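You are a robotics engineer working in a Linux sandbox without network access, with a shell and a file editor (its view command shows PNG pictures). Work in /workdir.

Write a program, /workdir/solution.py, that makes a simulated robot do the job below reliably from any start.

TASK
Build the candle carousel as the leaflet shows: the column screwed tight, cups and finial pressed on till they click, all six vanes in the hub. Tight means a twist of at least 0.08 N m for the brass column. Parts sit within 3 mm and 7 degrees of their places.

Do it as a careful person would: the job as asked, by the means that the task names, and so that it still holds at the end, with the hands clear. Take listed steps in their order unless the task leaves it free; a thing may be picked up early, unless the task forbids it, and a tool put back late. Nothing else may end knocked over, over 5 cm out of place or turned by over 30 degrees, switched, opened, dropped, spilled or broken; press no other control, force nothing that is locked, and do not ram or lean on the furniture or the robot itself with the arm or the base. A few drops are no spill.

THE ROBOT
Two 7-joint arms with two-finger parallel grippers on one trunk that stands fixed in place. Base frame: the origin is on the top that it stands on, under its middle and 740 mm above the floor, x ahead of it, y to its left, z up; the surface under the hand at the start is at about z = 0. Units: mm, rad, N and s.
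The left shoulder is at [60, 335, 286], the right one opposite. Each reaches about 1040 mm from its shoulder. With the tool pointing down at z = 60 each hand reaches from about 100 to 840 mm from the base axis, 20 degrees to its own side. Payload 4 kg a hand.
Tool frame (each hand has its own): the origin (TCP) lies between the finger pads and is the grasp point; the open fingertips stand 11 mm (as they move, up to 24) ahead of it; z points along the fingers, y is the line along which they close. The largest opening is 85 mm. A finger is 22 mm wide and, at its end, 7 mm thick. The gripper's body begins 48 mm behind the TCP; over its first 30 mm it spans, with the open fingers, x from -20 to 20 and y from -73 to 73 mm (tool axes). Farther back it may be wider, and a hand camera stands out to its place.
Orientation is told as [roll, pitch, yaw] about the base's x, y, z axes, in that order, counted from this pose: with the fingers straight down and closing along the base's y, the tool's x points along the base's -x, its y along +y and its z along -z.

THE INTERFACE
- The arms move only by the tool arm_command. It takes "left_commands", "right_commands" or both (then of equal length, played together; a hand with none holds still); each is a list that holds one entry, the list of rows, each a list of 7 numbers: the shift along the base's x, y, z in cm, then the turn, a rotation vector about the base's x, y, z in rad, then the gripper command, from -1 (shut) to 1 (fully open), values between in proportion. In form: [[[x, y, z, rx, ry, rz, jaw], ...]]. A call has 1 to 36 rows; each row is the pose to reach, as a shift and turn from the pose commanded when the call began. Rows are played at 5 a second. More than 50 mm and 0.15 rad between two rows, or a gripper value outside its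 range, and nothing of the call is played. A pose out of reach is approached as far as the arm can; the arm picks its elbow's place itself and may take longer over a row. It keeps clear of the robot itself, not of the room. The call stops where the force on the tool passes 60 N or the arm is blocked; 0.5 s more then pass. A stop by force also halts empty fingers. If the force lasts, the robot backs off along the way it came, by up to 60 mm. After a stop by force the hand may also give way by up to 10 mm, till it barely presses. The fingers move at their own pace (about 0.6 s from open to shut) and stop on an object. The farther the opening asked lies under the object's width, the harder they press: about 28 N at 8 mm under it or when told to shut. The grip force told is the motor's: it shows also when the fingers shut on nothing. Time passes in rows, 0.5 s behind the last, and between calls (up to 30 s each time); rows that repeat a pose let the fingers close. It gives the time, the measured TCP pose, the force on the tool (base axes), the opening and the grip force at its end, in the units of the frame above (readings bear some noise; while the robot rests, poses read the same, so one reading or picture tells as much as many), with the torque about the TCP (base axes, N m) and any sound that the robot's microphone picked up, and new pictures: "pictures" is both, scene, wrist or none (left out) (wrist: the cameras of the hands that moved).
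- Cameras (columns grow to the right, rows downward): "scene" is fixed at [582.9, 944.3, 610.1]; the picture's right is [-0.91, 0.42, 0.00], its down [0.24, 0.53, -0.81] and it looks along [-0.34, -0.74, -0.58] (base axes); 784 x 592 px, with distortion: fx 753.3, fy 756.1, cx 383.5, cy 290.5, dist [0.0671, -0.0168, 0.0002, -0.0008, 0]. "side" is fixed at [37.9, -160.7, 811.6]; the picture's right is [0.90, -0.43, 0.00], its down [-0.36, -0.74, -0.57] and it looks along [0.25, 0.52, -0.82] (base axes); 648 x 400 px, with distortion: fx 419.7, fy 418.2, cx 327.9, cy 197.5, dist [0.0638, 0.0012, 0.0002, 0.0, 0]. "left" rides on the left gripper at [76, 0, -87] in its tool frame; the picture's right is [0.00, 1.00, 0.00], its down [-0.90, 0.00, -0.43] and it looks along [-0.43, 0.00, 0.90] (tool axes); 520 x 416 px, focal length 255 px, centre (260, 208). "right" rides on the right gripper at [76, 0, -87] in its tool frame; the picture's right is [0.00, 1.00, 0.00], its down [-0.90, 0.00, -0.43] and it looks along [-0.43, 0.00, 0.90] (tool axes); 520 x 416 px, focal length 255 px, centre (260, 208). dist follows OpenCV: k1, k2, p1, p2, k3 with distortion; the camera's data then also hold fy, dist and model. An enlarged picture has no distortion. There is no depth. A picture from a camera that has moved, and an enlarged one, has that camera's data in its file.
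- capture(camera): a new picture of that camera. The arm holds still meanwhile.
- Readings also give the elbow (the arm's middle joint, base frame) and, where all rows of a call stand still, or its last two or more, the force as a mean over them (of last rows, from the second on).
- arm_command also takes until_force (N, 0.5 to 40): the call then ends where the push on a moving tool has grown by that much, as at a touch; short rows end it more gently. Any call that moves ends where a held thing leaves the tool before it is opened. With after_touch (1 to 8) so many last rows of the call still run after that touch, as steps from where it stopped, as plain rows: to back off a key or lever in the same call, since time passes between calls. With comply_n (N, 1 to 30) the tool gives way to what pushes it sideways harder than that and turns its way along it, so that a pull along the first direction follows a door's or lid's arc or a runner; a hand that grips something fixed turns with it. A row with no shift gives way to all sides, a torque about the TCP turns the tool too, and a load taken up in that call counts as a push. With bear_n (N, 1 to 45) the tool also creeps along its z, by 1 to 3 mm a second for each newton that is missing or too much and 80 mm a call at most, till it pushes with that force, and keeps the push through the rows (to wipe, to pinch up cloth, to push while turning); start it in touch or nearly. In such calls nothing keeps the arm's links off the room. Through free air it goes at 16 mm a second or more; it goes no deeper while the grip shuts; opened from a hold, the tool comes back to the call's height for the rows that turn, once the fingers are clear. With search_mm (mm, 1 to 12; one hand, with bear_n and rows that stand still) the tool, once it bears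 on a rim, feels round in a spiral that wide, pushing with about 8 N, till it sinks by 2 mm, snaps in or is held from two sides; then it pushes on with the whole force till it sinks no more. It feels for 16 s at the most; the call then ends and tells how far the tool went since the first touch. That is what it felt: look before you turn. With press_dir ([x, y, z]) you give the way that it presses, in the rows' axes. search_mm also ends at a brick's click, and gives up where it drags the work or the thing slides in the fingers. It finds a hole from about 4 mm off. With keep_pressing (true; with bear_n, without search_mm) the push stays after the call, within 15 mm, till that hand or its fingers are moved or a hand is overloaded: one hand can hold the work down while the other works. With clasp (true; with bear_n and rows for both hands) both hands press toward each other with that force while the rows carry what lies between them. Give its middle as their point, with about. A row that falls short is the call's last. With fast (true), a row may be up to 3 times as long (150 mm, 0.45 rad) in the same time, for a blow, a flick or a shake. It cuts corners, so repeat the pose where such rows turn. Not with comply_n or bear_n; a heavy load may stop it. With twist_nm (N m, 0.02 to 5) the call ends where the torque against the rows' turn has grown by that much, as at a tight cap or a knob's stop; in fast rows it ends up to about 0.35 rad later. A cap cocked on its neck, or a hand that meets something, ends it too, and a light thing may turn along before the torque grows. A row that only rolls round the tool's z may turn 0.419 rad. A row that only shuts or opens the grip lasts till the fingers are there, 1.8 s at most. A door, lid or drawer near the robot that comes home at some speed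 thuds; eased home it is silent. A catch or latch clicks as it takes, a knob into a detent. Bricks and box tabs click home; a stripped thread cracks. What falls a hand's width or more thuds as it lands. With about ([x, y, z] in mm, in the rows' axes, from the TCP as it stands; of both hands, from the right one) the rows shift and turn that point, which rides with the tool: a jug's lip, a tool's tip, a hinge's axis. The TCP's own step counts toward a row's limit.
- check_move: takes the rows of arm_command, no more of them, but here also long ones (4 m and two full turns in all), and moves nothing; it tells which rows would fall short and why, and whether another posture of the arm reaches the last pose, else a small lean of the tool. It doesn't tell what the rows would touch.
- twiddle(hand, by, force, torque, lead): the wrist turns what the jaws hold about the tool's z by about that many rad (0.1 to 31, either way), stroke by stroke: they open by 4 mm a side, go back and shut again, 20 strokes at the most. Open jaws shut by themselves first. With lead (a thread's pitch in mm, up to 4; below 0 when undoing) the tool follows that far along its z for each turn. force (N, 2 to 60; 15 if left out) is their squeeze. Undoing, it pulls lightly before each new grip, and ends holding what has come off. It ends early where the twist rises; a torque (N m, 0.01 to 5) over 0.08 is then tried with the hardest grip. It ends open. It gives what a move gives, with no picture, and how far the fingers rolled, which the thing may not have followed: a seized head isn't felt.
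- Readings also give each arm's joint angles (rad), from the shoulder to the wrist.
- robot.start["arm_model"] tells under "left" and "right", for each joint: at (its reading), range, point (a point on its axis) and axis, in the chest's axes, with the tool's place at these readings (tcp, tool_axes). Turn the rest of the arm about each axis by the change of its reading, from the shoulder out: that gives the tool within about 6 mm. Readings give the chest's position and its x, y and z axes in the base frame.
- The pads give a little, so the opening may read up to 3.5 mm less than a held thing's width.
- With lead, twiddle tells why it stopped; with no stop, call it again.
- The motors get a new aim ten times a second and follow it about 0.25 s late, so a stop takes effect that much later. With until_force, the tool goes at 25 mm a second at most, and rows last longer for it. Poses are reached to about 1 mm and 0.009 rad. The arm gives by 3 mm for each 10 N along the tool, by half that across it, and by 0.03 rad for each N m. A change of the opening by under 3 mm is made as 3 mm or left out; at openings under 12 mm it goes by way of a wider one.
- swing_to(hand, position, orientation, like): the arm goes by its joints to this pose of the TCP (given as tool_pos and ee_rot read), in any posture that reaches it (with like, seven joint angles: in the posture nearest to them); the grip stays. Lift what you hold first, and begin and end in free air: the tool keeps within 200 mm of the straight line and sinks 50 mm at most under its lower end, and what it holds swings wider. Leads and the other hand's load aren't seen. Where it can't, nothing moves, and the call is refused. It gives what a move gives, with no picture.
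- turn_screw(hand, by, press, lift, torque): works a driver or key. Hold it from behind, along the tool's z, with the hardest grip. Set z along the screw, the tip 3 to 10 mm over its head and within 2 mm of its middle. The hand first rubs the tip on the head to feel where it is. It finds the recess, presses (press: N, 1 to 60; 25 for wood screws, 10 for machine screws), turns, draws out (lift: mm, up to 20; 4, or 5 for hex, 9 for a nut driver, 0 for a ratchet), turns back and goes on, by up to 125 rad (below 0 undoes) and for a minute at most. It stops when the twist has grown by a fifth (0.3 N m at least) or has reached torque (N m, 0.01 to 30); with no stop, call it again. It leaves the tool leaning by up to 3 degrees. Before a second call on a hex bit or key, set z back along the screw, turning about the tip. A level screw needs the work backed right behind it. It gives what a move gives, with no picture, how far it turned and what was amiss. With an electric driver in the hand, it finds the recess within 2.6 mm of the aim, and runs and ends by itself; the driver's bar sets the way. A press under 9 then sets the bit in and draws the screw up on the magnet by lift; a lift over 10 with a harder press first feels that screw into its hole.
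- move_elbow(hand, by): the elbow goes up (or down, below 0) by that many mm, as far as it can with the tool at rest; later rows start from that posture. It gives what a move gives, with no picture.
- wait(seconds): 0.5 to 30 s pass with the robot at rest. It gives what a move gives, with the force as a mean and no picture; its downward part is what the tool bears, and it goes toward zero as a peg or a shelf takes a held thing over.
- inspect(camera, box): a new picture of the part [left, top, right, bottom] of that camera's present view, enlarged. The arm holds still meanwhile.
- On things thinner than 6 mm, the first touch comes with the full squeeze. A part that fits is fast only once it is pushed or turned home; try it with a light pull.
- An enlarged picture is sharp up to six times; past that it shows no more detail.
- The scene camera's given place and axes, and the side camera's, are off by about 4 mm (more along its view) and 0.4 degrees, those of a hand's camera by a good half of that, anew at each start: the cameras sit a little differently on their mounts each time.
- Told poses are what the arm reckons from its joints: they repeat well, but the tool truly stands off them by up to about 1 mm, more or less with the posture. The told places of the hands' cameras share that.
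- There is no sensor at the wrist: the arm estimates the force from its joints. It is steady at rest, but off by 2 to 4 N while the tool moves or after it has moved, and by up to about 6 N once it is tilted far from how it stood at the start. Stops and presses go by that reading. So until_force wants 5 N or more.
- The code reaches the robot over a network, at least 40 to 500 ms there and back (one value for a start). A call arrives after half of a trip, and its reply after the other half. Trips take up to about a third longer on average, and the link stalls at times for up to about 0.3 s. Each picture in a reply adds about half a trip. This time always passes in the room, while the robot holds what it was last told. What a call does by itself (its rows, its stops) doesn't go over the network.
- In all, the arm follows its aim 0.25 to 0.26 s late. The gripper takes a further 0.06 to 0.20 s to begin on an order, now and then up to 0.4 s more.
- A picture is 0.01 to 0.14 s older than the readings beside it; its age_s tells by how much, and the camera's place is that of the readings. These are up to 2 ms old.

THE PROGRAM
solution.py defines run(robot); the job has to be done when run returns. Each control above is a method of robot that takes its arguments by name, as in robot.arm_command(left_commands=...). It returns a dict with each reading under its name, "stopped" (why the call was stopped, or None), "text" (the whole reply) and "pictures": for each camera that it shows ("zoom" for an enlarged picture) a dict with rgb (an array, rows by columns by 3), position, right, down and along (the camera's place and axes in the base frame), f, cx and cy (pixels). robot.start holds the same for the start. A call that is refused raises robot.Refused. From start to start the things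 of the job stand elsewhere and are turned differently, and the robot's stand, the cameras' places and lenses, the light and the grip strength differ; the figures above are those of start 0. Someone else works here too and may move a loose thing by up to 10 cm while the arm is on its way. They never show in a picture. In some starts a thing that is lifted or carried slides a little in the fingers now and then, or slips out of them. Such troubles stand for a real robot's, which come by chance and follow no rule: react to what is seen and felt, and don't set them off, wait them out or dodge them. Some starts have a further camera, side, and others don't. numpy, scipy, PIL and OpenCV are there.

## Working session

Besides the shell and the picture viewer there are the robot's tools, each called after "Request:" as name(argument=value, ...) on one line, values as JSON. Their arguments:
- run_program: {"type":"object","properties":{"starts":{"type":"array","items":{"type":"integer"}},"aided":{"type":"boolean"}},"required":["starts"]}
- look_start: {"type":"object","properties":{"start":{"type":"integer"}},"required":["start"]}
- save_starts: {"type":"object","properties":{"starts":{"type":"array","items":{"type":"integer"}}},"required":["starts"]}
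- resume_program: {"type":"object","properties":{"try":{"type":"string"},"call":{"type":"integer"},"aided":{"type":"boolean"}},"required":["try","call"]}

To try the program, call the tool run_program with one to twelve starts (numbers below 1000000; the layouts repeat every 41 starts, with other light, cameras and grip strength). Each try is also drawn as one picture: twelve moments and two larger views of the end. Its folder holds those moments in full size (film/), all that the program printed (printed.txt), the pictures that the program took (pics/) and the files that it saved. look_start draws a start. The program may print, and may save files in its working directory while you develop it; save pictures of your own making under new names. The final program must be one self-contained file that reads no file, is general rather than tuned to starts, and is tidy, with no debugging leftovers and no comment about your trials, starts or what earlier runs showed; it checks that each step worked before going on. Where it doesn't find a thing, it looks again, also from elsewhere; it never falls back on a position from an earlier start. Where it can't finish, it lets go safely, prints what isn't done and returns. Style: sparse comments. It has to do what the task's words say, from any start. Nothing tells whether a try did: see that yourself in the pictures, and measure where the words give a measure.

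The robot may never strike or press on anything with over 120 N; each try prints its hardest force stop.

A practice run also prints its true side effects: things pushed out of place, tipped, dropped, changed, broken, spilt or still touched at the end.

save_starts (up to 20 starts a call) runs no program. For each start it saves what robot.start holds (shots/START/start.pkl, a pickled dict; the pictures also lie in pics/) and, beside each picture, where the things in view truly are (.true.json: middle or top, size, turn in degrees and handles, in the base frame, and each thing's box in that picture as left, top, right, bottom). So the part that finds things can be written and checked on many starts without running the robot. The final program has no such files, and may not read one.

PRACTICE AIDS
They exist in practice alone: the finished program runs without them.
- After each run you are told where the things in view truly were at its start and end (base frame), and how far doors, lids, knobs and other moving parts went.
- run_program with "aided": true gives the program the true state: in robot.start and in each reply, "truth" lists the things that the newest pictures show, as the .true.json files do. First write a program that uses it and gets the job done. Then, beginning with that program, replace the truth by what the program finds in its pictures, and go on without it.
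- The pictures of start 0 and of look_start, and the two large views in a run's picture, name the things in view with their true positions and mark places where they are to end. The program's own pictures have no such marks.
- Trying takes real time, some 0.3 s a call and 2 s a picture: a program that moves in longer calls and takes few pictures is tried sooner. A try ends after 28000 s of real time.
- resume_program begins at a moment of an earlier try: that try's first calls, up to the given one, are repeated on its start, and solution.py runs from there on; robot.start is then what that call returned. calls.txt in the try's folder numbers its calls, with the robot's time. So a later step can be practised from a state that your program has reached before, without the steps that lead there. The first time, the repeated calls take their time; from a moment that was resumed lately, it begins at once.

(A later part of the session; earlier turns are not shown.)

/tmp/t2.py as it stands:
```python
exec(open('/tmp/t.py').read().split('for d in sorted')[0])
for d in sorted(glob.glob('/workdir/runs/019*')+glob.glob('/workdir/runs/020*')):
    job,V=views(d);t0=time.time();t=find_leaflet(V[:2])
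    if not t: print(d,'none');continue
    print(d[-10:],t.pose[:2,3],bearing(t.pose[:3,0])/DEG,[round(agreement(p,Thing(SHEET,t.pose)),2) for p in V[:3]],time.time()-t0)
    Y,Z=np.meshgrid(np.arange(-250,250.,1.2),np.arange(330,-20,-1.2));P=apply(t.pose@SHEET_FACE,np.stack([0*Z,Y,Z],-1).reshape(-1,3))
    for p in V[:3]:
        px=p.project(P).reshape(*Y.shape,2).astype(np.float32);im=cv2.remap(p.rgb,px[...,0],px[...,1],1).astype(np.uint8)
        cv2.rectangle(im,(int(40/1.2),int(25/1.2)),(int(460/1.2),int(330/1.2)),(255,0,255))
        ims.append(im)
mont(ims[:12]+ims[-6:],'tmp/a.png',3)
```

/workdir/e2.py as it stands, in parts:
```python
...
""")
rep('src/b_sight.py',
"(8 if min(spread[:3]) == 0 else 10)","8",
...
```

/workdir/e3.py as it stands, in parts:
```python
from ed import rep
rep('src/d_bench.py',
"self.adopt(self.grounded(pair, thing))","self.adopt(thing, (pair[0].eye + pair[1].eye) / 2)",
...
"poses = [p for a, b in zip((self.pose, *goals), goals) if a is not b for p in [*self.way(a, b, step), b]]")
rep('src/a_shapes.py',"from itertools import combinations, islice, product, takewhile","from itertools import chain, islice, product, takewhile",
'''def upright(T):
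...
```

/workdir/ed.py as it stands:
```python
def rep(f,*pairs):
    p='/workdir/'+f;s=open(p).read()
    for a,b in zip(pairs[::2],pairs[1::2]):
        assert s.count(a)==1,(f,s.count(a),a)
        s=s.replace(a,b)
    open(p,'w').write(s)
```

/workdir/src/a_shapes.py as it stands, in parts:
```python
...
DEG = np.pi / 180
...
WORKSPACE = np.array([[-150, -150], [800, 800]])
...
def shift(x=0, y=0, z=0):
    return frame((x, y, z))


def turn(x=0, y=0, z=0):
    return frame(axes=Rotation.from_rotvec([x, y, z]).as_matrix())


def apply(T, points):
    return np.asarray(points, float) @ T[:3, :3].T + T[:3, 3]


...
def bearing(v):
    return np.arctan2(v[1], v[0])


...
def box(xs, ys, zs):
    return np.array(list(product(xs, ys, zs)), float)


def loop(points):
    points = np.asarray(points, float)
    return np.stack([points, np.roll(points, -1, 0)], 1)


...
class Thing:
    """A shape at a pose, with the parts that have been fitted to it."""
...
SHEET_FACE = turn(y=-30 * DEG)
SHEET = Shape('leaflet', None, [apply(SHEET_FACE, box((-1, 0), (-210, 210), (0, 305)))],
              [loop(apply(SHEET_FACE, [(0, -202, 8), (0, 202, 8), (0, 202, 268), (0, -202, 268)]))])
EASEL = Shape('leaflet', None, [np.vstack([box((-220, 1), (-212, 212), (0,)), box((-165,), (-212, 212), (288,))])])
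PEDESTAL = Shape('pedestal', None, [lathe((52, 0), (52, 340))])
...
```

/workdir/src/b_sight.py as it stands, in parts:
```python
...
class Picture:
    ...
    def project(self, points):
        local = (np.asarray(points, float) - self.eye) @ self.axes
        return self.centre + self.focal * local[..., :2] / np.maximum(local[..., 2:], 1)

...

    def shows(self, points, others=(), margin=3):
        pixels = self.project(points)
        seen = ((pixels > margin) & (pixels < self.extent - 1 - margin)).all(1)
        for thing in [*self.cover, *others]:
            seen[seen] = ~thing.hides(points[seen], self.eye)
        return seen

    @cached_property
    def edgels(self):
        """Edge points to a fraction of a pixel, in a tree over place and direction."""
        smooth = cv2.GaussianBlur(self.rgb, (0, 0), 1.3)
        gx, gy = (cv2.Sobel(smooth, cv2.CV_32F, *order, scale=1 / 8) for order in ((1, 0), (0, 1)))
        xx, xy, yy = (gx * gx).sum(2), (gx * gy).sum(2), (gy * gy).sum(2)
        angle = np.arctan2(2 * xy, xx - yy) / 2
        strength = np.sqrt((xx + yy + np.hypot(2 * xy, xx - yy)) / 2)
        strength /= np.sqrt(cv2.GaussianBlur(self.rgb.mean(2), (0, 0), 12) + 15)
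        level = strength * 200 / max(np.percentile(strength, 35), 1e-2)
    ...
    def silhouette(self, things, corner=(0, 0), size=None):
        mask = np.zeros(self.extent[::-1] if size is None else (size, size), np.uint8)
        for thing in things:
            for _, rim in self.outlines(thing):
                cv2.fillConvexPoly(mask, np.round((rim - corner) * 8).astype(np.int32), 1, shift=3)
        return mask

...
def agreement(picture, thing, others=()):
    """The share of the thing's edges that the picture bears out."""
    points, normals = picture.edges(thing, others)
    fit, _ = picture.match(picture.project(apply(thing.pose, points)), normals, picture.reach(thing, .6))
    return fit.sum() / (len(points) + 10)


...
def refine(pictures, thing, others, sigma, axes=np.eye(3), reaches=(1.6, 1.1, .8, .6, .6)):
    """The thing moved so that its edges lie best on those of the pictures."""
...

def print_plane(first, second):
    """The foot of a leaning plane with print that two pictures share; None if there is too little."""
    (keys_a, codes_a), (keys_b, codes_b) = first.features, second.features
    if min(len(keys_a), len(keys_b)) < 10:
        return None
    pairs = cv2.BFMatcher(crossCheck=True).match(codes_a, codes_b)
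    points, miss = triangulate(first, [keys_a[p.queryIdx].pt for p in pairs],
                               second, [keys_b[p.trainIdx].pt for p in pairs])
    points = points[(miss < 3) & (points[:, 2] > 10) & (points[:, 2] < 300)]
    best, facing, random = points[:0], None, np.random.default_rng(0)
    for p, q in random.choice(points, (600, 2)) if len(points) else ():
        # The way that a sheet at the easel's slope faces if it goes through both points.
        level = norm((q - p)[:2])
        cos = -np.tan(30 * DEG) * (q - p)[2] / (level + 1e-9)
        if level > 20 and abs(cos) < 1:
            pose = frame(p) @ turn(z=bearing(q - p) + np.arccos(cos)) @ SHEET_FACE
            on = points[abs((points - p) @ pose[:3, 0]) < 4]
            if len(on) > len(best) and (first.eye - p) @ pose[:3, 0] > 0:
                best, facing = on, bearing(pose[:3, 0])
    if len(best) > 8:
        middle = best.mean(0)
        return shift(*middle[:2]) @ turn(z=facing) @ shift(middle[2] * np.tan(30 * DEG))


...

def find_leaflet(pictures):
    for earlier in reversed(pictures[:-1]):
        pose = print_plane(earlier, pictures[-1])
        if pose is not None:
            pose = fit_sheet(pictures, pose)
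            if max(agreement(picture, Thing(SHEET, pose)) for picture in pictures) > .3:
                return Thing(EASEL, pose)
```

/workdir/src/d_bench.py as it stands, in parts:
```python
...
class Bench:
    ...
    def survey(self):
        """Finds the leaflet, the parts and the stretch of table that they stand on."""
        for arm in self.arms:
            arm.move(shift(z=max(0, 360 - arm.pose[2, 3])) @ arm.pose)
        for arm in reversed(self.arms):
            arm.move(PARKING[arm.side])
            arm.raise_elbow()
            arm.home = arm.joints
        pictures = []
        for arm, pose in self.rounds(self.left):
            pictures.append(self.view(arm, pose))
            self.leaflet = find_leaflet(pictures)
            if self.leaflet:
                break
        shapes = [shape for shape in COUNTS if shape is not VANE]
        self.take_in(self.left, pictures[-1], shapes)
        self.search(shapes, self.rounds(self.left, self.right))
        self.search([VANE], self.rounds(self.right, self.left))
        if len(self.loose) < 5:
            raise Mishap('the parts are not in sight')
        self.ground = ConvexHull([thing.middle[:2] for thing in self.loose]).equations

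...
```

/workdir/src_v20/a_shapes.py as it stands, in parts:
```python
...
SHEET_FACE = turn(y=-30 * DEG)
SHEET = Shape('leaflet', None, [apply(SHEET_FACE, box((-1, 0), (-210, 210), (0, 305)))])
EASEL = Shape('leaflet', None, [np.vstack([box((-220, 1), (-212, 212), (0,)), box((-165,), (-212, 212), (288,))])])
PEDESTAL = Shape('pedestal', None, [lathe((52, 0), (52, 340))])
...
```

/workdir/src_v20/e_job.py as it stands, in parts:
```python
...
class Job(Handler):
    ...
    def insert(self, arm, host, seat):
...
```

```bash
cd /workdir; cat > /tmp/e.py <<'E'
import sys; sys.path.insert(0,'/workdir')
from ed import rep
s=open('src/b_sight.py').read()
a=s.index("def print_plane")
s=s[:a]+'''def find_leaflet(pictures):
    """The leaning leaflet, as a sheet that is brighter than what is round it; None if there is no such."""
    greys = [np.where(p.silhouette(p.cover), np.nan, np.log(p.rgb.mean(2) + 8)) for p in pictures]

    def best(places, yaws, band):
        rims = [apply(SHEET_FACE, [(0, -y, 200), (0, -y, z), (0, 0, z), (0, y, z), (0, y, 200)])
                for y, z in ((210 - band, band), (210 + band, -band))]
        rims = np.array([np.linspace(rim[:-1], rim[1:], 12).reshape(-1, 3) for rim in rims])
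        scores = np.zeros((len(yaws), len(places)))
        for (k, yaw), (picture, grey) in product(enumerate(yaws), zip(pictures, greys)):
            pixels = picture.project(apply(turn(z=yaw), rims) + places[:, None, None])
            inside, outside = map_coordinates(grey, pixels.T[::-1], order=0, cval=np.nan).transpose(1, 0, 2)
            scores[k] += np.nansum(np.clip(inside - outside, -.2, .2), 0)
        k, i = np.unravel_index(scores.argmax(), scores.shape)
        return places[i], yaws[k]

    facing = bearing(-pictures[0].axes[:, 2])
    place, yaw = best(box(*[range(*ends, 14) for ends in WORKSPACE.T], [0]), facing + np.arange(-60, 61, 4) * DEG, 16)
    place, yaw = best(place + box(range(-21, 22, 3), range(-21, 22, 3), [0]), yaw + np.arange(-6, 7) * DEG, 4)
    sheet = refine(pictures, Thing(SHEET, shift(*place) @ turn(z=yaw)), (), (3, 3, 0, 0, 0, .02), reaches=(1, .8, .6))
    if sorted(agreement(picture, sheet) for picture in pictures)[-2] > .25:
        return Thing(EASEL, sheet.pose)
'''
a=s.index("    @cached_property\n    def features"); b=s.index("    @cached_property\n    def tones")
s=s[:a]+s[b:]
open('src/b_sight.py','w').write(s)
rep('src/a_shapes.py',"""(0, 305)))],
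              [loop(apply(SHEET_FACE, [(0, -202, 8), (0, 202, 8), (0, 202, 268), (0, -202, 268)]))])
""","""(0, 305)))])
""")
rep('src/d_bench.py',"""            self.leaflet = find_leaflet(pictures)
""","""            self.leaflet = find_leaflet(pictures) if len(pictures) > 1 else None
""")
E
python /tmp/e.py; sed -i "s#sorted(glob.glob('/workdir/runs/019\*')#sorted(glob.glob('/workdir/runs/01[679]*')#; s/ims\[:12\]+ims\[-6:\]/ims[::3]/; s/'tmp\/a.png',3/'tmp\/a.png',4/" /tmp/t2.py; python /tmp/t2.py
```

```text
016_start0 [415.3 198.4] 135.07306243470398 [np.float64(0.69), np.float64(0.65), np.float64(0.65)] 1.700171947479248
016_start1 [411.2 114.2] 136.6134781615173 [np.float64(0.57), np.float64(0.64), np.float64(0.54)] 1.6526689529418945
016_start2 [480.4 190.1] 125.66302879238562 [np.float64(0.7), np.float64(0.67)] 1.587665319442749
016_start3 [473.  147.1] 133.86998585563097 [np.float64(0.74), np.float64(0.68)] 1.6179850101470947
017_start0 [414.1 198.4] 134.62422587867454 [np.float64(0.53), np.float64(0.63), np.float64(0.46)] 1.5883347988128662
017_start1 [411.5 114.2] 136.76297883890746 [np.float64(0.65), np.float64(0.63), np.float64(0.67)] 1.6534204483032227
017_start2 [477.5 189.4] 125.98383131030145 [np.float64(0.55), np.float64(0.54)] 1.8720672130584717
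017_start3 [473.5 146.8] 133.97085760621653 [np.float64(0.77), np.float64(0.68), np.float64(0.66)] 1.792135238647461
19_start15 [466.9 248.7] 133.96214098409808 [np.float64(0.58), np.float64(0.64), np.float64(0.15)] 1.794140100479126
19_start31 [417.3 135.3] 137.9252071342427 [np.float64(0.7), np.float64(0.67), np.float64(0.16)] 1.9753751754760742
019_start4 [395.5 138.1] 140.7255214015083 [np.float64(0.56), np.float64(0.61), np.float64(0.15)] 1.6746563911437988
019_start6 [400.9 102.8] 127.86411659360905 [np.float64(0.64), np.float64(0.65), np.float64(0.71)] 1.6567096710205078
20_start15 [467.1 248.2] 133.97594314322785 [np.float64(0.58), np.float64(0.59), np.float64(0.14)] 1.6508088111877441
20_start22 [411.3 100.7] 140.86570135779203 [np.float64(0.67), np.float64(0.65), np.float64(0.07)] 1.723956823348999
020_start4 [394.8 139.7] 140.14574637423289 [np.float64(0.48), np.float64(0.59), np.float64(0.1)] 1.7168054580688477
020_start9 [468.7 150. ] 131.22084423721012 [np.float64(0.7), np.float64(0.66), np.float64(0.16)] 1.7604355812072754
```

```bash
cd /workdir; wc -l src/*; cat src/a_shapes.py
```

```text
  268 src/a_shapes.py
  333 src/b_sight.py
  205 src/c_arm.py
  273 src/d_bench.py
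  630 src/e_job.py
 1709 total
"""Builds the candle carousel: column, cups, candles, hub, finial, vanes.

Every part is a union of convex pieces. The same model serves to find the part by its
colour, to measure it by its edges, and to keep the hands clear of it. Units: mm, rad, N.
"""
from collections import namedtuple
from functools import cached_property, lru_cache
from itertools import chain, islice, product, takewhile

import cv2
import numpy as np
from numpy.linalg import inv, norm
from scipy.ndimage import map_coordinates
from scipy.spatial import ConvexHull, cKDTree
from scipy.spatial.transform import Rotation

DEG = np.pi / 180
UP = np.array([0., 0., 1.])
FAR = 25
WORKSPACE = np.array([[-150, -150], [800, 800]])


# ---------------------------------------------------------------- poses

def frame(origin=(0, 0, 0), axes=np.eye(3)):
    T = np.eye(4)
    T[:3, :3], T[:3, 3] = axes, origin
    return T


def shift(x=0, y=0, z=0):
    return frame((x, y, z))


def turn(x=0, y=0, z=0):
    return frame(axes=Rotation.from_rotvec([x, y, z]).as_matrix())


def apply(T, points):
    return np.asarray(points, float) @ T[:3, :3].T + T[:3, 3]


def unit(v):
    return v / (norm(v, axis=-1, keepdims=True) + 1e-12)


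def wrap(angle, period=2 * np.pi):
    return (angle + period / 2) % period - period / 2


def bearing(v):
    return np.arctan2(v[1], v[0])


def tilt(T):
    return np.arccos(np.clip(T[2, 2], -1, 1))


def apart(A, B):
    return norm(A[:2, 3] - B[:2, 3])


def between(a, b):
    """The shortest rotation vector that takes direction a to direction b."""
    axis = np.cross(a, b)
    return unit(axis) * np.arctan2(norm(axis), a @ b)


def on_table(T):
    return shift(*T[:2, 3]) @ turn(z=bearing(T[:3, 0]))


def in_workspace(point):
    return (WORKSPACE[0] < point[:2]).all() and (point[:2] < WORKSPACE[1]).all()


FINGERS_DOWN = turn(y=np.pi)


# ---------------------------------------------------------------- shapes

def ring(radius, z, count=None):
    a = np.linspace(0, 2 * np.pi, count or int(11 * np.sqrt(radius)) + 4, endpoint=False)
    return np.c_[radius * np.cos(a), radius * np.sin(a), np.full(len(a), z)]


def lathe(*profile):
    count = len(ring(max(r for r, _ in profile), 0))
    return np.vstack([ring(r, z, count) for r, z in profile])


def box(xs, ys, zs):
    return np.array(list(product(xs, ys, zs)), float)


def loop(points):
    points = np.asarray(points, float)
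    return np.stack([points, np.roll(points, -1, 0)], 1)


def creases(corners):
    """The twelve edges of a box."""
    return np.array([corners[[i, i | bit]] for i in range(8) for bit in (1, 2, 4) if not i & bit])


def along(segments, lengths, step):
    """Evenly spaced points on segments, and the segment that each lies on."""
    ends = np.cumsum(lengths)
    s = np.arange(step / 2, ends[-1], step)
    k = np.searchsorted(ends, s)
    t = ((ends[k] - s) / lengths[k])[:, None]
    return segments[k, 0] * t + segments[k, 1] * (1 - t), k


class Shape:
    """Convex pieces, and the lines that show on them besides their outlines."""

    def __init__(self, name, colour, pieces, lines=(), period=0):
        self.name, self.colour, self.pieces, self.period = name, colour, pieces, period
        self.lines = np.concatenate([np.zeros((0, 2, 3)), *lines])
        self.planes = [np.unique(ConvexHull(p).equations.round(4), axis=0) for p in pieces]
        self.corners = np.vstack(pieces)
        self.low, self.high = self.corners.min(0), self.corners.max(0)
        self.middle = (self.low + self.high) / 2
        self.size = norm(self.corners - self.middle, axis=1).max()

    def gap(self, points):
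        """How far the points lie outside; an underestimate near corners."""
        return np.min([(points @ p[:, :3].T + p[:, 3]).max(1) for p in self.planes], 0)

    @lru_cache(None)
    def skin(self):
        step = max(3, self.size / 11)
        grid = box(*[np.linspace(a, b, int((b - a) / step) + 2) for a, b in zip(self.low, self.high)])
        gap = self.gap(grid)
        outline = self.corners[np.unique((self.corners / 3).round(), axis=0, return_index=True)[1]]
        for piece in self.pieces:
            edges = piece[ConvexHull(piece).simplices[:, :2]]
            outline = np.vstack([outline, along(edges, norm(edges[:, 0] - edges[:, 1], axis=1), step)[0]])
        points = np.vstack([outline, grid[(gap < .1) & (gap > -step)]])
        return points[np.unique((points / step).round(), axis=0, return_index=True)[1]]

    @lru_cache(None)
    def above(self, z):
        return Shape(self.name, self.colour, [np.maximum(p, (-np.inf, -np.inf, z)) for p in self.pieces])

    def hides(self, points, eye):
        hidden = np.zeros(len(points), bool)
        points = points + 1.8 * unit(eye - points)
        for planes in self.planes:
            height = points @ planes[:, :3].T + planes[:, 3] + .3
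            rate = (eye - points) @ planes[:, :3].T + 1e-9
            cross = -height / rate
            enter = np.where(rate < 0, cross, 0).max(1)
            leave = np.where(rate > 0, cross, 1).min(1)
            hidden |= np.maximum(enter, 0) < leave
        return hidden


class Thing:
    """A shape at a pose, with the parts that have been fitted to it."""

    def __init__(self, shape, pose):
        self.shape, self.pose, self.fitted = shape, pose, []

    @property
    def middle(self):
        return apply(self.pose, self.shape.middle)

    def corners(self):
        return apply(self.pose, self.shape.corners)

    def bottom(self):
        return self.corners()[:, 2].min()

    def skin(self):
        return apply(self.pose, self.shape.skin())

    def gap(self, points):
        local = apply(inv(self.pose), points)
        near = local[((local > self.shape.low - FAR) & (local < self.shape.high + FAR)).all(1)]
        return min(self.shape.gap(near).min(), FAR) if len(near) else FAR

    def hides(self, points, eye):
        back = inv(self.pose)
        return self.shape.hides(apply(back, points), apply(back, eye))

    def family(self, but=None):
        return [self] + [member for part in self.fitted if part.shape is not but for member in part.family(but)]

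    def whole(self):
        """The thing and its fitted parts as one shape, without the hub, which turns by itself."""
        parts = [(inv(self.pose) @ member.pose, member.shape) for member in self.family(but=HUB)]
        return Thing(Shape(self.shape.name, self.shape.colour, [apply(T, p) for T, s in parts for p in s.pieces],
                           [apply(T, s.lines) for T, s in parts], self.shape.period), self.pose)

    def move_to(self, pose):
        change = pose @ inv(self.pose)
        for member in self.family():
            member.pose = change @ member.pose


SOCKETS = [turn(z=k * 120 * DEG) @ shift(56.1, 0, 15) for k in range(3)]
SLOTS = [turn(z=k * 60 * DEG) @ shift(19, 0, 5) for k in range(6)]
SLOT_MOUTH = [(-6.75, -3.2, 17), (6.75, -3.2, 17), (6.75, 3.2, 17), (-6.75, 3.2, 17)]

BASE = Shape('base', 'green', [lathe((74.9, 0), (74.9, 19), (74.5, 19.9)), lathe((2.85, 20), (2.85, 30))],
             [loop(apply(s, ring(12.2, 4.9))) for s in SOCKETS], 120 * DEG)
COLUMN = Shape('column', 'gold', [lathe((14, 0), (14, 12), (7, 20.5)), lathe((7, 20.5), (7, 118)),
                                  lathe((2.5, 118), (2.5, 138), (.5, 141))],
               [loop(ring(14, 12)), loop(ring(7, 118))])
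CUP = Shape('cup', 'gold', [lathe((11, 0), (11, 21.5)), lathe((14, 23.2), (14, 24))],
            [loop(ring(14, 24)), loop(ring(7.7, 24))])
CANDLE = Shape('candle', 'red', [lathe((6.5, 0), (6.5, 53), (3, 57))])
HUB = Shape('hub', 'red', [lathe((28, 0), (28, 22)), lathe((8, 22), (8, 27)), lathe((4, 27), (4, 34), (3, 35))],
            [loop(ring(28, 22)), loop(ring(8, 27))] + [loop(apply(s, SLOT_MOUTH)) for s in SLOTS], 60 * DEG)
FINIAL = Shape('finial', 'gold', [lathe((7.1, 0), (9.1, 3), (10.05, 7), (9.85, 11), (9.2, 16), (7.3, 21),
                                        (5, 26), (2.8, 30), (.6, 32))])
STEM = box((-5.5, 36), (-2, 2), (17, 32))
BLADE = np.vstack([ring(r, z, n) + (x, side * y, 0) for r, n, x, y in ((2, 8, 30, 7.55), (12.5, 32, 65.8, 5.1))
                   for side in (1, -1) for z in (-1, 1)])
VANE = Shape('vane', 'wood', [box((-5.5, 5.5), (-2, 2), (0, 17)), STEM, apply(shift(z=25.2) @ turn(x=30 * DEG), BLADE)],
             [creases(STEM)], 360 * DEG)
SHEET_FACE = turn(y=-30 * DEG)
SHEET = Shape('leaflet', None, [apply(SHEET_FACE, box((-1, 0), (-210, 210), (0, 305)))])
EASEL = Shape('leaflet', None, [np.vstack([box((-220, 1), (-212, 212), (0,)), box((-165,), (-212, 212), (288,))])])
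PEDESTAL = Shape('pedestal', None, [lathe((52, 0), (52, 340))])
LOWER_ARM = Shape('arm', None, [box((-45, 45), (-45, 45), (0, 300))])


def rack(first, last):
    """The wooden rack under parts that stand from one place to the other."""
    shape = Shape('rack', 'wood', [box((-16, norm(last - first) + 16), (-15, 15), (0, 20))])
    return Thing(shape, shift(*first[:2]) @ turn(z=bearing(last - first)))


def pad_tip(opening):
    """How far the fingertips stand ahead of the TCP."""
    return 24.2 + 57.15 * (np.sqrt(1 - (opening / 114.3 - .103) ** 2) - .9947)


def pad_sides(opening):
    """The light sides of the pads, which face the hand's camera."""
    tip, half = pad_tip(opening), opening / 2
    return Shape('pads', None, [box((10.99, 11), (s * (half + 1.62), s * (half + 6.65)), (tip - 38.2, tip - 4.1))
                                for s in (1, -1)])


@lru_cache(None)
def fingers(opening):
    tip, half = pad_tip(opening), opening / 2
    pieces = [box((-20, 20), (-20, 20), (-75, -48))]
    for s in (1, -1):
        pad = [box((-11, 11), (s * half, s * (half + 6.7)), (tip - 38, tip))]
        back = [box((-8, 8), (s * (half + 6), s * (half + 13)), (tip - 6.5,)),
                box((-14, 14), (s * (half + 6), s * (half + 21)), (tip - 42,))]
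        links = [box((-20, 20), (s * (half + 3), s * (half + 30)), (tip - 47, tip - 42)),
                 box((-20, 20), (s * 5, s * (65 + half / 5)), (-75, -60))]
        pieces += [np.vstack(part) for part in (pad, back, links)]
    return Shape('fingers', None, pieces)


@lru_cache(None)
def hand(opening):
    body = [box((-32, 32), (-50, 50), (-100, -72)), box((-56, 42), (-42, 42), (-150, -85)),
            box((40, 98), (-16, 16), (-120, -83)), box((-50, 80), (-50, 50), (-175, -145)),
            box((-55, 55), (-55, 55), (-330, -175))]
    return Shape('hand', None, fingers(opening).pieces + body)
```

```bash
cd /workdir; cat src/b_sight.py
```

```text
# ---------------------------------------------------------------- pictures

# hue, its spread, and the saturation from which a pixel counts in full
COLOURS = {'green': (148, 40, .12), 'red': (3, 20, .45), 'gold': (47, 16, .5), 'wood': (36, 14, .26)}


def camera_pose(data):
    axes = np.array([data['right'], data['down'], data['along']], float).T
    return frame(data['position'], Rotation.from_matrix(axes).as_matrix())


class Picture:
    def __init__(self, data, pose=None):
        self.rgb = np.asarray(data['rgb'], np.float32)
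        pose = camera_pose(data) if pose is None else pose
        self.eye, self.axes = pose[:3, 3], pose[:3, :3]
        self.focal = np.array([data['f'], data.get('fy', data['f'])], float)
        self.centre = np.array([data['cx'], data['cy']], float) - .5
        self.extent = np.array(self.rgb.shape[1::-1])
        if np.any(data.get('dist', 0)):
            K = frame(axes=np.diag([*self.focal, 1]))[:3, :3]
            K[:2, 2] = self.centre
            self.rgb = cv2.undistort(self.rgb, K, np.asarray(data['dist'], float))
        self.cover = []

    def project(self, points):
        local = (np.asarray(points, float) - self.eye) @ self.axes
        return self.centre + self.focal * local[..., :2] / np.maximum(local[..., 2:], 1)

    def rays(self, pixels):
        flat = (np.asarray(pixels, float) - self.centre) / self.focal
        return np.concatenate([flat, np.ones_like(flat[..., :1])], -1) @ self.axes.T

    def at_height(self, pixels, z):
        rays = self.rays(pixels)
        return self.eye + rays * (z - self.eye[2]) / np.minimum(rays[..., 2:], -1e-3)

    def scale(self, point):
        """Pixels to the millimetre at that point."""
        return self.focal[0] / max((point - self.eye) @ self.axes[:, 2], 1)

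    def reach(self, thing, mm):
        """How many pixels an edge may be off; more on a large thing."""
        return max(1.5, round(mm * max(1, thing.shape.size / 55) * self.scale(thing.middle), 1))

    def shows(self, points, others=(), margin=3):
        pixels = self.project(points)
        seen = ((pixels > margin) & (pixels < self.extent - 1 - margin)).all(1)
        for thing in [*self.cover, *others]:
            seen[seen] = ~thing.hides(points[seen], self.eye)
        return seen

    @cached_property
    def edgels(self):
        """Edge points to a fraction of a pixel, in a tree over place and direction."""
        smooth = cv2.GaussianBlur(self.rgb, (0, 0), 1.3)
        gx, gy = (cv2.Sobel(smooth, cv2.CV_32F, *order, scale=1 / 8) for order in ((1, 0), (0, 1)))
        xx, xy, yy = (gx * gx).sum(2), (gx * gy).sum(2), (gy * gy).sum(2)
        angle = np.arctan2(2 * xy, xx - yy) / 2
        strength = np.sqrt((xx + yy + np.hypot(2 * xy, xx - yy)) / 2)
        strength /= np.sqrt(cv2.GaussianBlur(self.rgb.mean(2), (0, 0), 12) + 15)
        level = strength * 200 / max(np.percentile(strength, 35), 1e-2)
        dx, dy = (np.clip(level * part(angle), -3e4, 3e4).astype(np.int16) for part in (np.cos, np.sin))
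        rows, cols = np.nonzero(cv2.Canny(dx, dy, 440, 760, L2gradient=True))
        a = angle[rows, cols]
        normals, places = np.c_[np.cos(a), np.sin(a)], np.c_[cols, rows].astype(float)
        back, here, ahead = (map_coordinates(strength, (places + k * normals).T[::-1], order=1) for k in (-1, 0, 1))
        places += normals * np.clip((back - ahead) / np.minimum(2 * (back - 2 * here + ahead), -1e-9), -1, 1)[:, None]
        return places, np.c_[np.cos(2 * a), np.sin(2 * a)]

    @lru_cache(8)
    def tree(self, reach):
        places, senses = self.edgels
        return cKDTree(np.c_[places / reach, senses * 1.4])

    def match(self, pixels, normals, reach):
        """How well edges of the right direction lie within reach (0 to 1), and which."""
        senses = np.stack([normals[..., 0] ** 2 - normals[..., 1] ** 2, 2 * normals.prod(-1)], -1)
        senses = np.broadcast_to(senses, pixels.shape)
        miss, index = self.tree(reach).query(np.concatenate([pixels / reach, senses * 1.4], -1),
                                             distance_upper_bound=1)
        return 1 - np.minimum(miss, 1) ** 2, index

    @cached_property
    def tones(self):
        """Hue in degrees and saturation, against the grey of the table."""
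        logs = np.log(cv2.GaussianBlur(self.rgb, (0, 0), .7) + 8)
        red, blue = logs[..., 0] - logs[..., 1], logs[..., 2] - logs[..., 1]
        chroma = red - blue / 2 - .866j * blue
        grey = np.append(chroma[abs(chroma) < .14], 0)
        chroma -= np.median(grey.real) + 1j * np.median(grey.imag)
        return np.angle(chroma, deg=True), abs(chroma)

    @lru_cache(8)
    def colour(self, name):
        hue, saturation = self.tones
        middle, width, faint = COLOURS[name]
        near = np.clip((width - abs(wrap(hue - middle, 360))) / (.35 * width), 0, 1)
        return (near * np.clip(2 * saturation / faint - 1, 0, 1)).astype(np.float32)

    def silhouette(self, things, corner=(0, 0), size=None):
        mask = np.zeros(self.extent[::-1] if size is None else (size, size), np.uint8)
        for thing in things:
            for _, rim in self.outlines(thing):
                cv2.fillConvexPoly(mask, np.round((rim - corner) * 8).astype(np.int32), 1, shift=3)
        return mask

    def outlines(self, thing):
        for piece in thing.shape.pieces:
            pixels = self.project(apply(thing.pose, piece)).astype(np.float32)
            order = cv2.convexHull(pixels, returnPoints=False)[:, 0]
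            yield piece[order], pixels[order]

    def edges(self, thing, others=(), step=4):
        """Points on the thing's visible edges, in its own frame, and their normals in the picture."""
        segments = np.concatenate([thing.shape.lines] + [loop(rim) for rim, _ in self.outlines(thing)])
        spans = np.diff(self.project(apply(thing.pose, segments)), axis=1)[:, 0]
        lengths = norm(spans, axis=1) + 1e-9
        points, k = along(segments, lengths, max(min(step, lengths.sum() / 150), lengths.sum() / 900))
        seen = self.shows(apply(thing.pose, points), [thing, *others])
        return points[seen], unit(spans[k][seen])[:, ::-1] * [1, -1]


def nudge(thing, change, axes=np.eye(3)):
    """The thing shifted along the axes and turned about its middle."""
    about = frame(thing.middle, axes)
    return Thing(thing.shape, about @ shift(*change[:3]) @ turn(*change[3:]) @ inv(about) @ thing.pose)


def agreement(picture, thing, others=()):
    """The share of the thing's edges that the picture bears out."""
    points, normals = picture.edges(thing, others)
    fit, _ = picture.match(picture.project(apply(thing.pose, points)), normals, picture.reach(thing, .6))
    return fit.sum() / (len(points) + 10)


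def sweep(picture, thing, others, spread, axes):
    """The best pose on a grid of shifts and turns."""
    step = max(max(spread[:3]) / 8, .5)
    steps = [step] * 3 + [2 * step / thing.shape.size] * 3
    ranges = [np.arange(-int(s / d), int(s / d) + 1) * d for s, d in zip(spread, steps)]
    grid, best = box(*ranges[:3]), (-1, None)
    reach = max(2, round(1.2 * step * picture.scale(thing.middle)))
    for rotation in box(*ranges[3:]):
        turned = nudge(thing, [0, 0, 0, *rotation], axes)
        points, normals = picture.edges(turned, others, 8)
        keep = slice(None, None, len(points) // 150 + 1)
        pixels = picture.project(apply(turned.pose, points[keep]) + (grid @ axes.T)[:, None])
        score = picture.match(pixels, normals[keep], reach)[0].sum(1) / (len(points[keep]) + 10)
        score *= 1 - .1 * norm(grid, axis=1) / (max(spread[:3]) + 1) - .2 * norm(rotation)
        if score.max() > best[0]:
            best = score.max(), nudge(turned, [*grid[score.argmax()], 0, 0, 0], axes)
    return best[1]


def refine(pictures, thing, others, sigma, axes=np.eye(3), reaches=(1.6, 1.1, .8, .6, .6)):
    """The thing moved so that its edges lie best on those of the pictures."""
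    change, sigma = np.zeros(6), np.maximum(sigma, 1e-5)
    steps = np.diag([.1] * 3 + [.002] * 3)
    for reach in reaches:
        rows, sides = [np.diag(1 / sigma)], [-change / sigma]
        now, *nudged = [nudge(thing, change + step, axes) for step in (0, *steps)]
        for picture in pictures:
            points, normals = picture.edges(now, others)
            pixels = picture.project(apply(now.pose, points))
            fit, index = picture.match(pixels, normals, max(2, picture.reach(thing, reach)))
            points, normals, pixels, index, fit = (v[fit > 0] for v in (points, normals, pixels, index, fit))
            slopes = [((picture.project(apply(t.pose, points)) - pixels) * normals).sum(1) for t in nudged]
            weight = fit / (.6 * picture.scale(thing.middle)) * np.sqrt(60 / max(len(fit), 60))
            rows.append(np.array(slopes).T / steps.sum(1) * weight[:, None])
            sides.append(((picture.edgels[0][index] - pixels) * normals).sum(1) * weight)
        change += np.linalg.lstsq(np.vstack(rows), np.concatenate(sides), rcond=None)[0]
    return nudge(thing, change, axes)


def measure(picture, thing, others=(), spread=(5, 5, 0, 0, 0, .12), sigma=(5, 5, 0, 0, 0, .2), axes=np.eye(3)):
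    """The thing's pose fitted to the picture, and how well it agrees.

    The search goes as far as spread in each shift and turn; sigma tells how freely they then give.
    """
    shape, level = thing.shape, np.array([1, 1, 1, 1, 1, 0])
    round_on = thing.shape.period < np.pi and abs(thing.pose[:3, 2] @ axes[:, 2]) > .99
    found = sweep(picture, thing, others, spread * level if round_on else spread, axes)
    if round_on and shape.period and spread[5] > 1:
        found = refine([picture], found, others, sigma * level, axes, (1.6, 1))
        turns = np.arange(-shape.period / 2, shape.period / 2, 2 * DEG)
        found = max((Thing(shape, found.pose @ turn(z=a)) for a in turns), key=lambda t: agreement(picture, t, others))
    found = refine([picture], found, others, sigma * level if round_on and not shape.period else sigma, axes)
    return found.pose, agreement(picture, found, others)


def fill(picture, thing, others=()):
    """The share of the thing's visible area that has its colour."""
    in_front = [other for other in others if other.hides(thing.skin(), picture.eye).any()]
    area = picture.silhouette([thing]) > picture.silhouette(picture.cover + in_front)
    return (picture.colour(thing.shape.colour)[area].sum() + 5) / (area.sum() + 10)


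def sightings(picture, shape, rest, period, hidden):
    """Places where the picture has the silhouette of that shape in that resting pose, with scores."""
    colour = picture.colour(shape.colour) * (1 - hidden)
    height = apply(rest, shape.middle)[2]
    centred = shift(*-apply(rest, shape.middle)[:2]) @ rest
    cell = int(np.clip(shape.size * picture.focal[0] / picture.eye[2] / 2, 8, 40))
    coarse = cv2.blur(colour, (cell, cell))[cell // 2::cell, cell // 2::cell]
    found = []
    for seed in np.argwhere(coarse > .15)[:, ::-1] * cell + cell // 2:
        ground = picture.at_height(seed, height)
        if not in_workspace(ground):
            continue
        half = int(shape.size * picture.scale(ground) * 1.4) + 5
        size, span = 2 * half + 1, 2 * (half + cell // 2 + 1) + 1
        patch = cv2.getRectSubPix(colour + .25 * hidden, (span, span), tuple(map(float, seed)))
        best = (0,)
        for yaw in np.arange(0, period, 10 * DEG) if period else [0]:
            pose = shift(*ground[:2]) @ turn(z=yaw) @ centred
            inside = picture.silhouette([Thing(shape, pose)], seed - half, size).astype(np.float32)
            border = cv2.dilate(inside, np.ones((7, 7))) - inside
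            scores = cv2.matchTemplate(patch, inside / (inside.sum() + 1) - border / (border.sum() + 1), cv2.TM_CCORR)
            _, score, _, place = cv2.minMaxLoc(scores)
            if score > best[0]:
                moved = picture.at_height(seed + place - (span - size) / 2, height) - ground
                best = (score, Thing(shape, shift(*moved) @ pose))
        if best[0] > .4:
            found.append(best)
    distinct = []
    for score, thing in sorted(found, key=lambda f: -f[0]):
        if all(norm(thing.middle - other.middle) > min(12, shape.size) for _, other in distinct):
            distinct.append((score, thing))
    return distinct


def evidence(picture, shape, known):
    """How much each pixel speaks for or against a part of that kind besides the known things."""
    kin = ('gold', 'wood') if shape.colour in ('gold', 'wood') else (shape.colour,)
    alike = picture.silhouette(picture.cover + [t for t in known if t.shape.colour in (None, *kin)])
    rim = 2 * int(picture.focal[0] / 160) + 1
    cost = .35 - .25 * picture.silhouette(known)
    return np.float32((picture.colour(shape.colour) * (.65 + cost) - cost) * (1 - cv2.dilate(alike, np.ones((rim, rim)))))


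def patches(picture, shape, known):
    """The middles of the patches that might be such a part, in pixels."""
    mask = cv2.morphologyEx(np.uint8(evidence(picture, shape, known) > .1), cv2.MORPH_CLOSE, np.ones((3, 3)))
    _, _, stats, middles = cv2.connectedComponentsWithStats(mask)
    found = []
    for (_, _, width, height, area), middle in zip(stats[1:], middles[1:]):
        ground = picture.at_height(middle, 10)
        scale = picture.scale(ground)
        if in_workspace(ground) and area > 7 * shape.size * scale ** 2 and max(width, height) < 4.5 * shape.size * scale:
            found.append(middle)
    return found


def triangulate(first, pixels_a, second, pixels_b):
    """Where the rays through the pixels of two pictures meet, and by how much they miss each other."""
    a, b = unit(first.rays(pixels_a)), unit(second.rays(pixels_b))
    across, step = np.cross(a, b), second.eye - first.eye
    depth = (np.cross(step, b) * across).sum(1) / ((across ** 2).sum(1) + 1e-9)
    return first.eye + a * depth[:, None], abs(unit(across) @ step)


def free_fit(pictures, shape, middle, known):
    """The pose of a part that lies anyhow round that point, from two pictures, and how well it agrees."""
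    weights = [evidence(picture, shape, known) / picture.scale(middle) ** 2 for picture in pictures]
    others = [t for t in known if norm(t.middle - middle) < 200]

    def covers(thing):
        return sum(w[picture.silhouette([thing]) > 0].sum() for picture, w in zip(pictures, weights))

    def climb(thing):
        best = covers(thing)
        for step in (6, 6, 4, 4, 2.5, 1.5, 1):
            for change in np.diag([step] * 3 + [1.5 * step / shape.size] * 3):
                for trial in (nudge(thing, change), nudge(thing, -change)):
                    if (score := covers(trial)) > best:
                        best, thing = score, trial
        return thing

    rolls = range(0, 360, 30) if shape is VANE else [0]
    starts = [Thing(shape, shift(*middle) @ turn(z=yaw * DEG) @ turn(y=pitch * DEG) @ turn(x=roll * DEG)
                    @ shift(*-shape.skin().mean(0)))
              for yaw, pitch, roll in product(range(0, 360, 20), (-30, 0, 30) if shape is VANE else range(0, 181, 30), rolls)]
    distinct = []
    for thing in sorted(starts, key=covers, reverse=True):
        axes = slice(0 if shape is VANE else 2, 3)
        if len(distinct) < 16 and all(norm(thing.pose[:3, axes] - t.pose[:3, axes]) > .6 for t in distinct):
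            distinct.append(thing)
    climbed = [climb(thing) for thing in distinct]
    most = max(1, *map(covers, climbed))

    def polish(thing, reaches=(3, 3, 2, 2, 1.4, 1, .7, .6)):
        thing = refine(pictures, thing, others, (3, 3, 3, .3, .3, .3), reaches=reaches)
        agrees = np.mean([agreement(picture, thing, others) for picture in pictures])
        return agrees + .3 * covers(thing) / most, agrees, thing

    # A part that is turned over looks much the same, so the best fits are tried that way too.
    pivot = shift(36, 0, 24.5) if shape is VANE else shift(*shape.middle)
    flips = [turn(x=k * np.pi / 2) for k in (range(4) if shape is VANE else (0, 2))] + [turn(y=np.pi), turn(z=np.pi)]
    fits = sorted(map(polish, climbed), key=lambda fit: -fit[0])
    fits += [polish(Thing(shape, fit[2].pose @ pivot @ flip @ inv(pivot))) for fit in fits[:4] for flip in flips]
    for _ in range(2):
        best = max(fits, key=lambda fit: fit[0])
        fits = [best] + [polish(Thing(shape, best[2].pose @ shift(*step)), (1.6, 1.4, 1, .7, .6))
                         for step in 2.5 * np.r_[np.eye(3), -np.eye(3)]]
    _, agrees, thing = max(fits, key=lambda fit: fit[0])
    return thing, agrees


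def find_leaflet(pictures):
    """The leaning leaflet, as a sheet that is brighter than what is round it; None if there is no such."""
    greys = [np.where(p.silhouette(p.cover), np.nan, np.log(p.rgb.mean(2) + 8)) for p in pictures]

    def best(places, yaws, band):
        rims = [apply(SHEET_FACE, [(0, -y, 200), (0, -y, z), (0, 0, z), (0, y, z), (0, y, 200)])
                for y, z in ((210 - band, band), (210 + band, -band))]
        rims = np.array([np.linspace(rim[:-1], rim[1:], 12).reshape(-1, 3) for rim in rims])
        scores = np.zeros((len(yaws), len(places)))
        for (k, yaw), (picture, grey) in product(enumerate(yaws), zip(pictures, greys)):
            pixels = picture.project(apply(turn(z=yaw), rims) + places[:, None, None])
            inside, outside = map_coordinates(grey, pixels.T[::-1], order=0, cval=np.nan).transpose(1, 0, 2)
            scores[k] += np.nansum(np.clip(inside - outside, -.2, .2), 0)
        k, i = np.unravel_index(scores.argmax(), scores.shape)
        return places[i], yaws[k]

    facing = bearing(-pictures[0].axes[:, 2])
    place, yaw = best(box(*[range(*ends, 14) for ends in WORKSPACE.T], [0]), facing + np.arange(-60, 61, 4) * DEG, 16)
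    place, yaw = best(place + box(range(-21, 22, 3), range(-21, 22, 3), [0]), yaw + np.arange(-6, 7) * DEG, 4)
    sheet = refine(pictures, Thing(SHEET, shift(*place) @ turn(z=yaw)), (), (3, 3, 0, 0, 0, .02), reaches=(1, .8, .6))
    if sorted(agreement(picture, sheet) for picture in pictures)[-2] > .25:
        return Thing(EASEL, sheet.pose)
```

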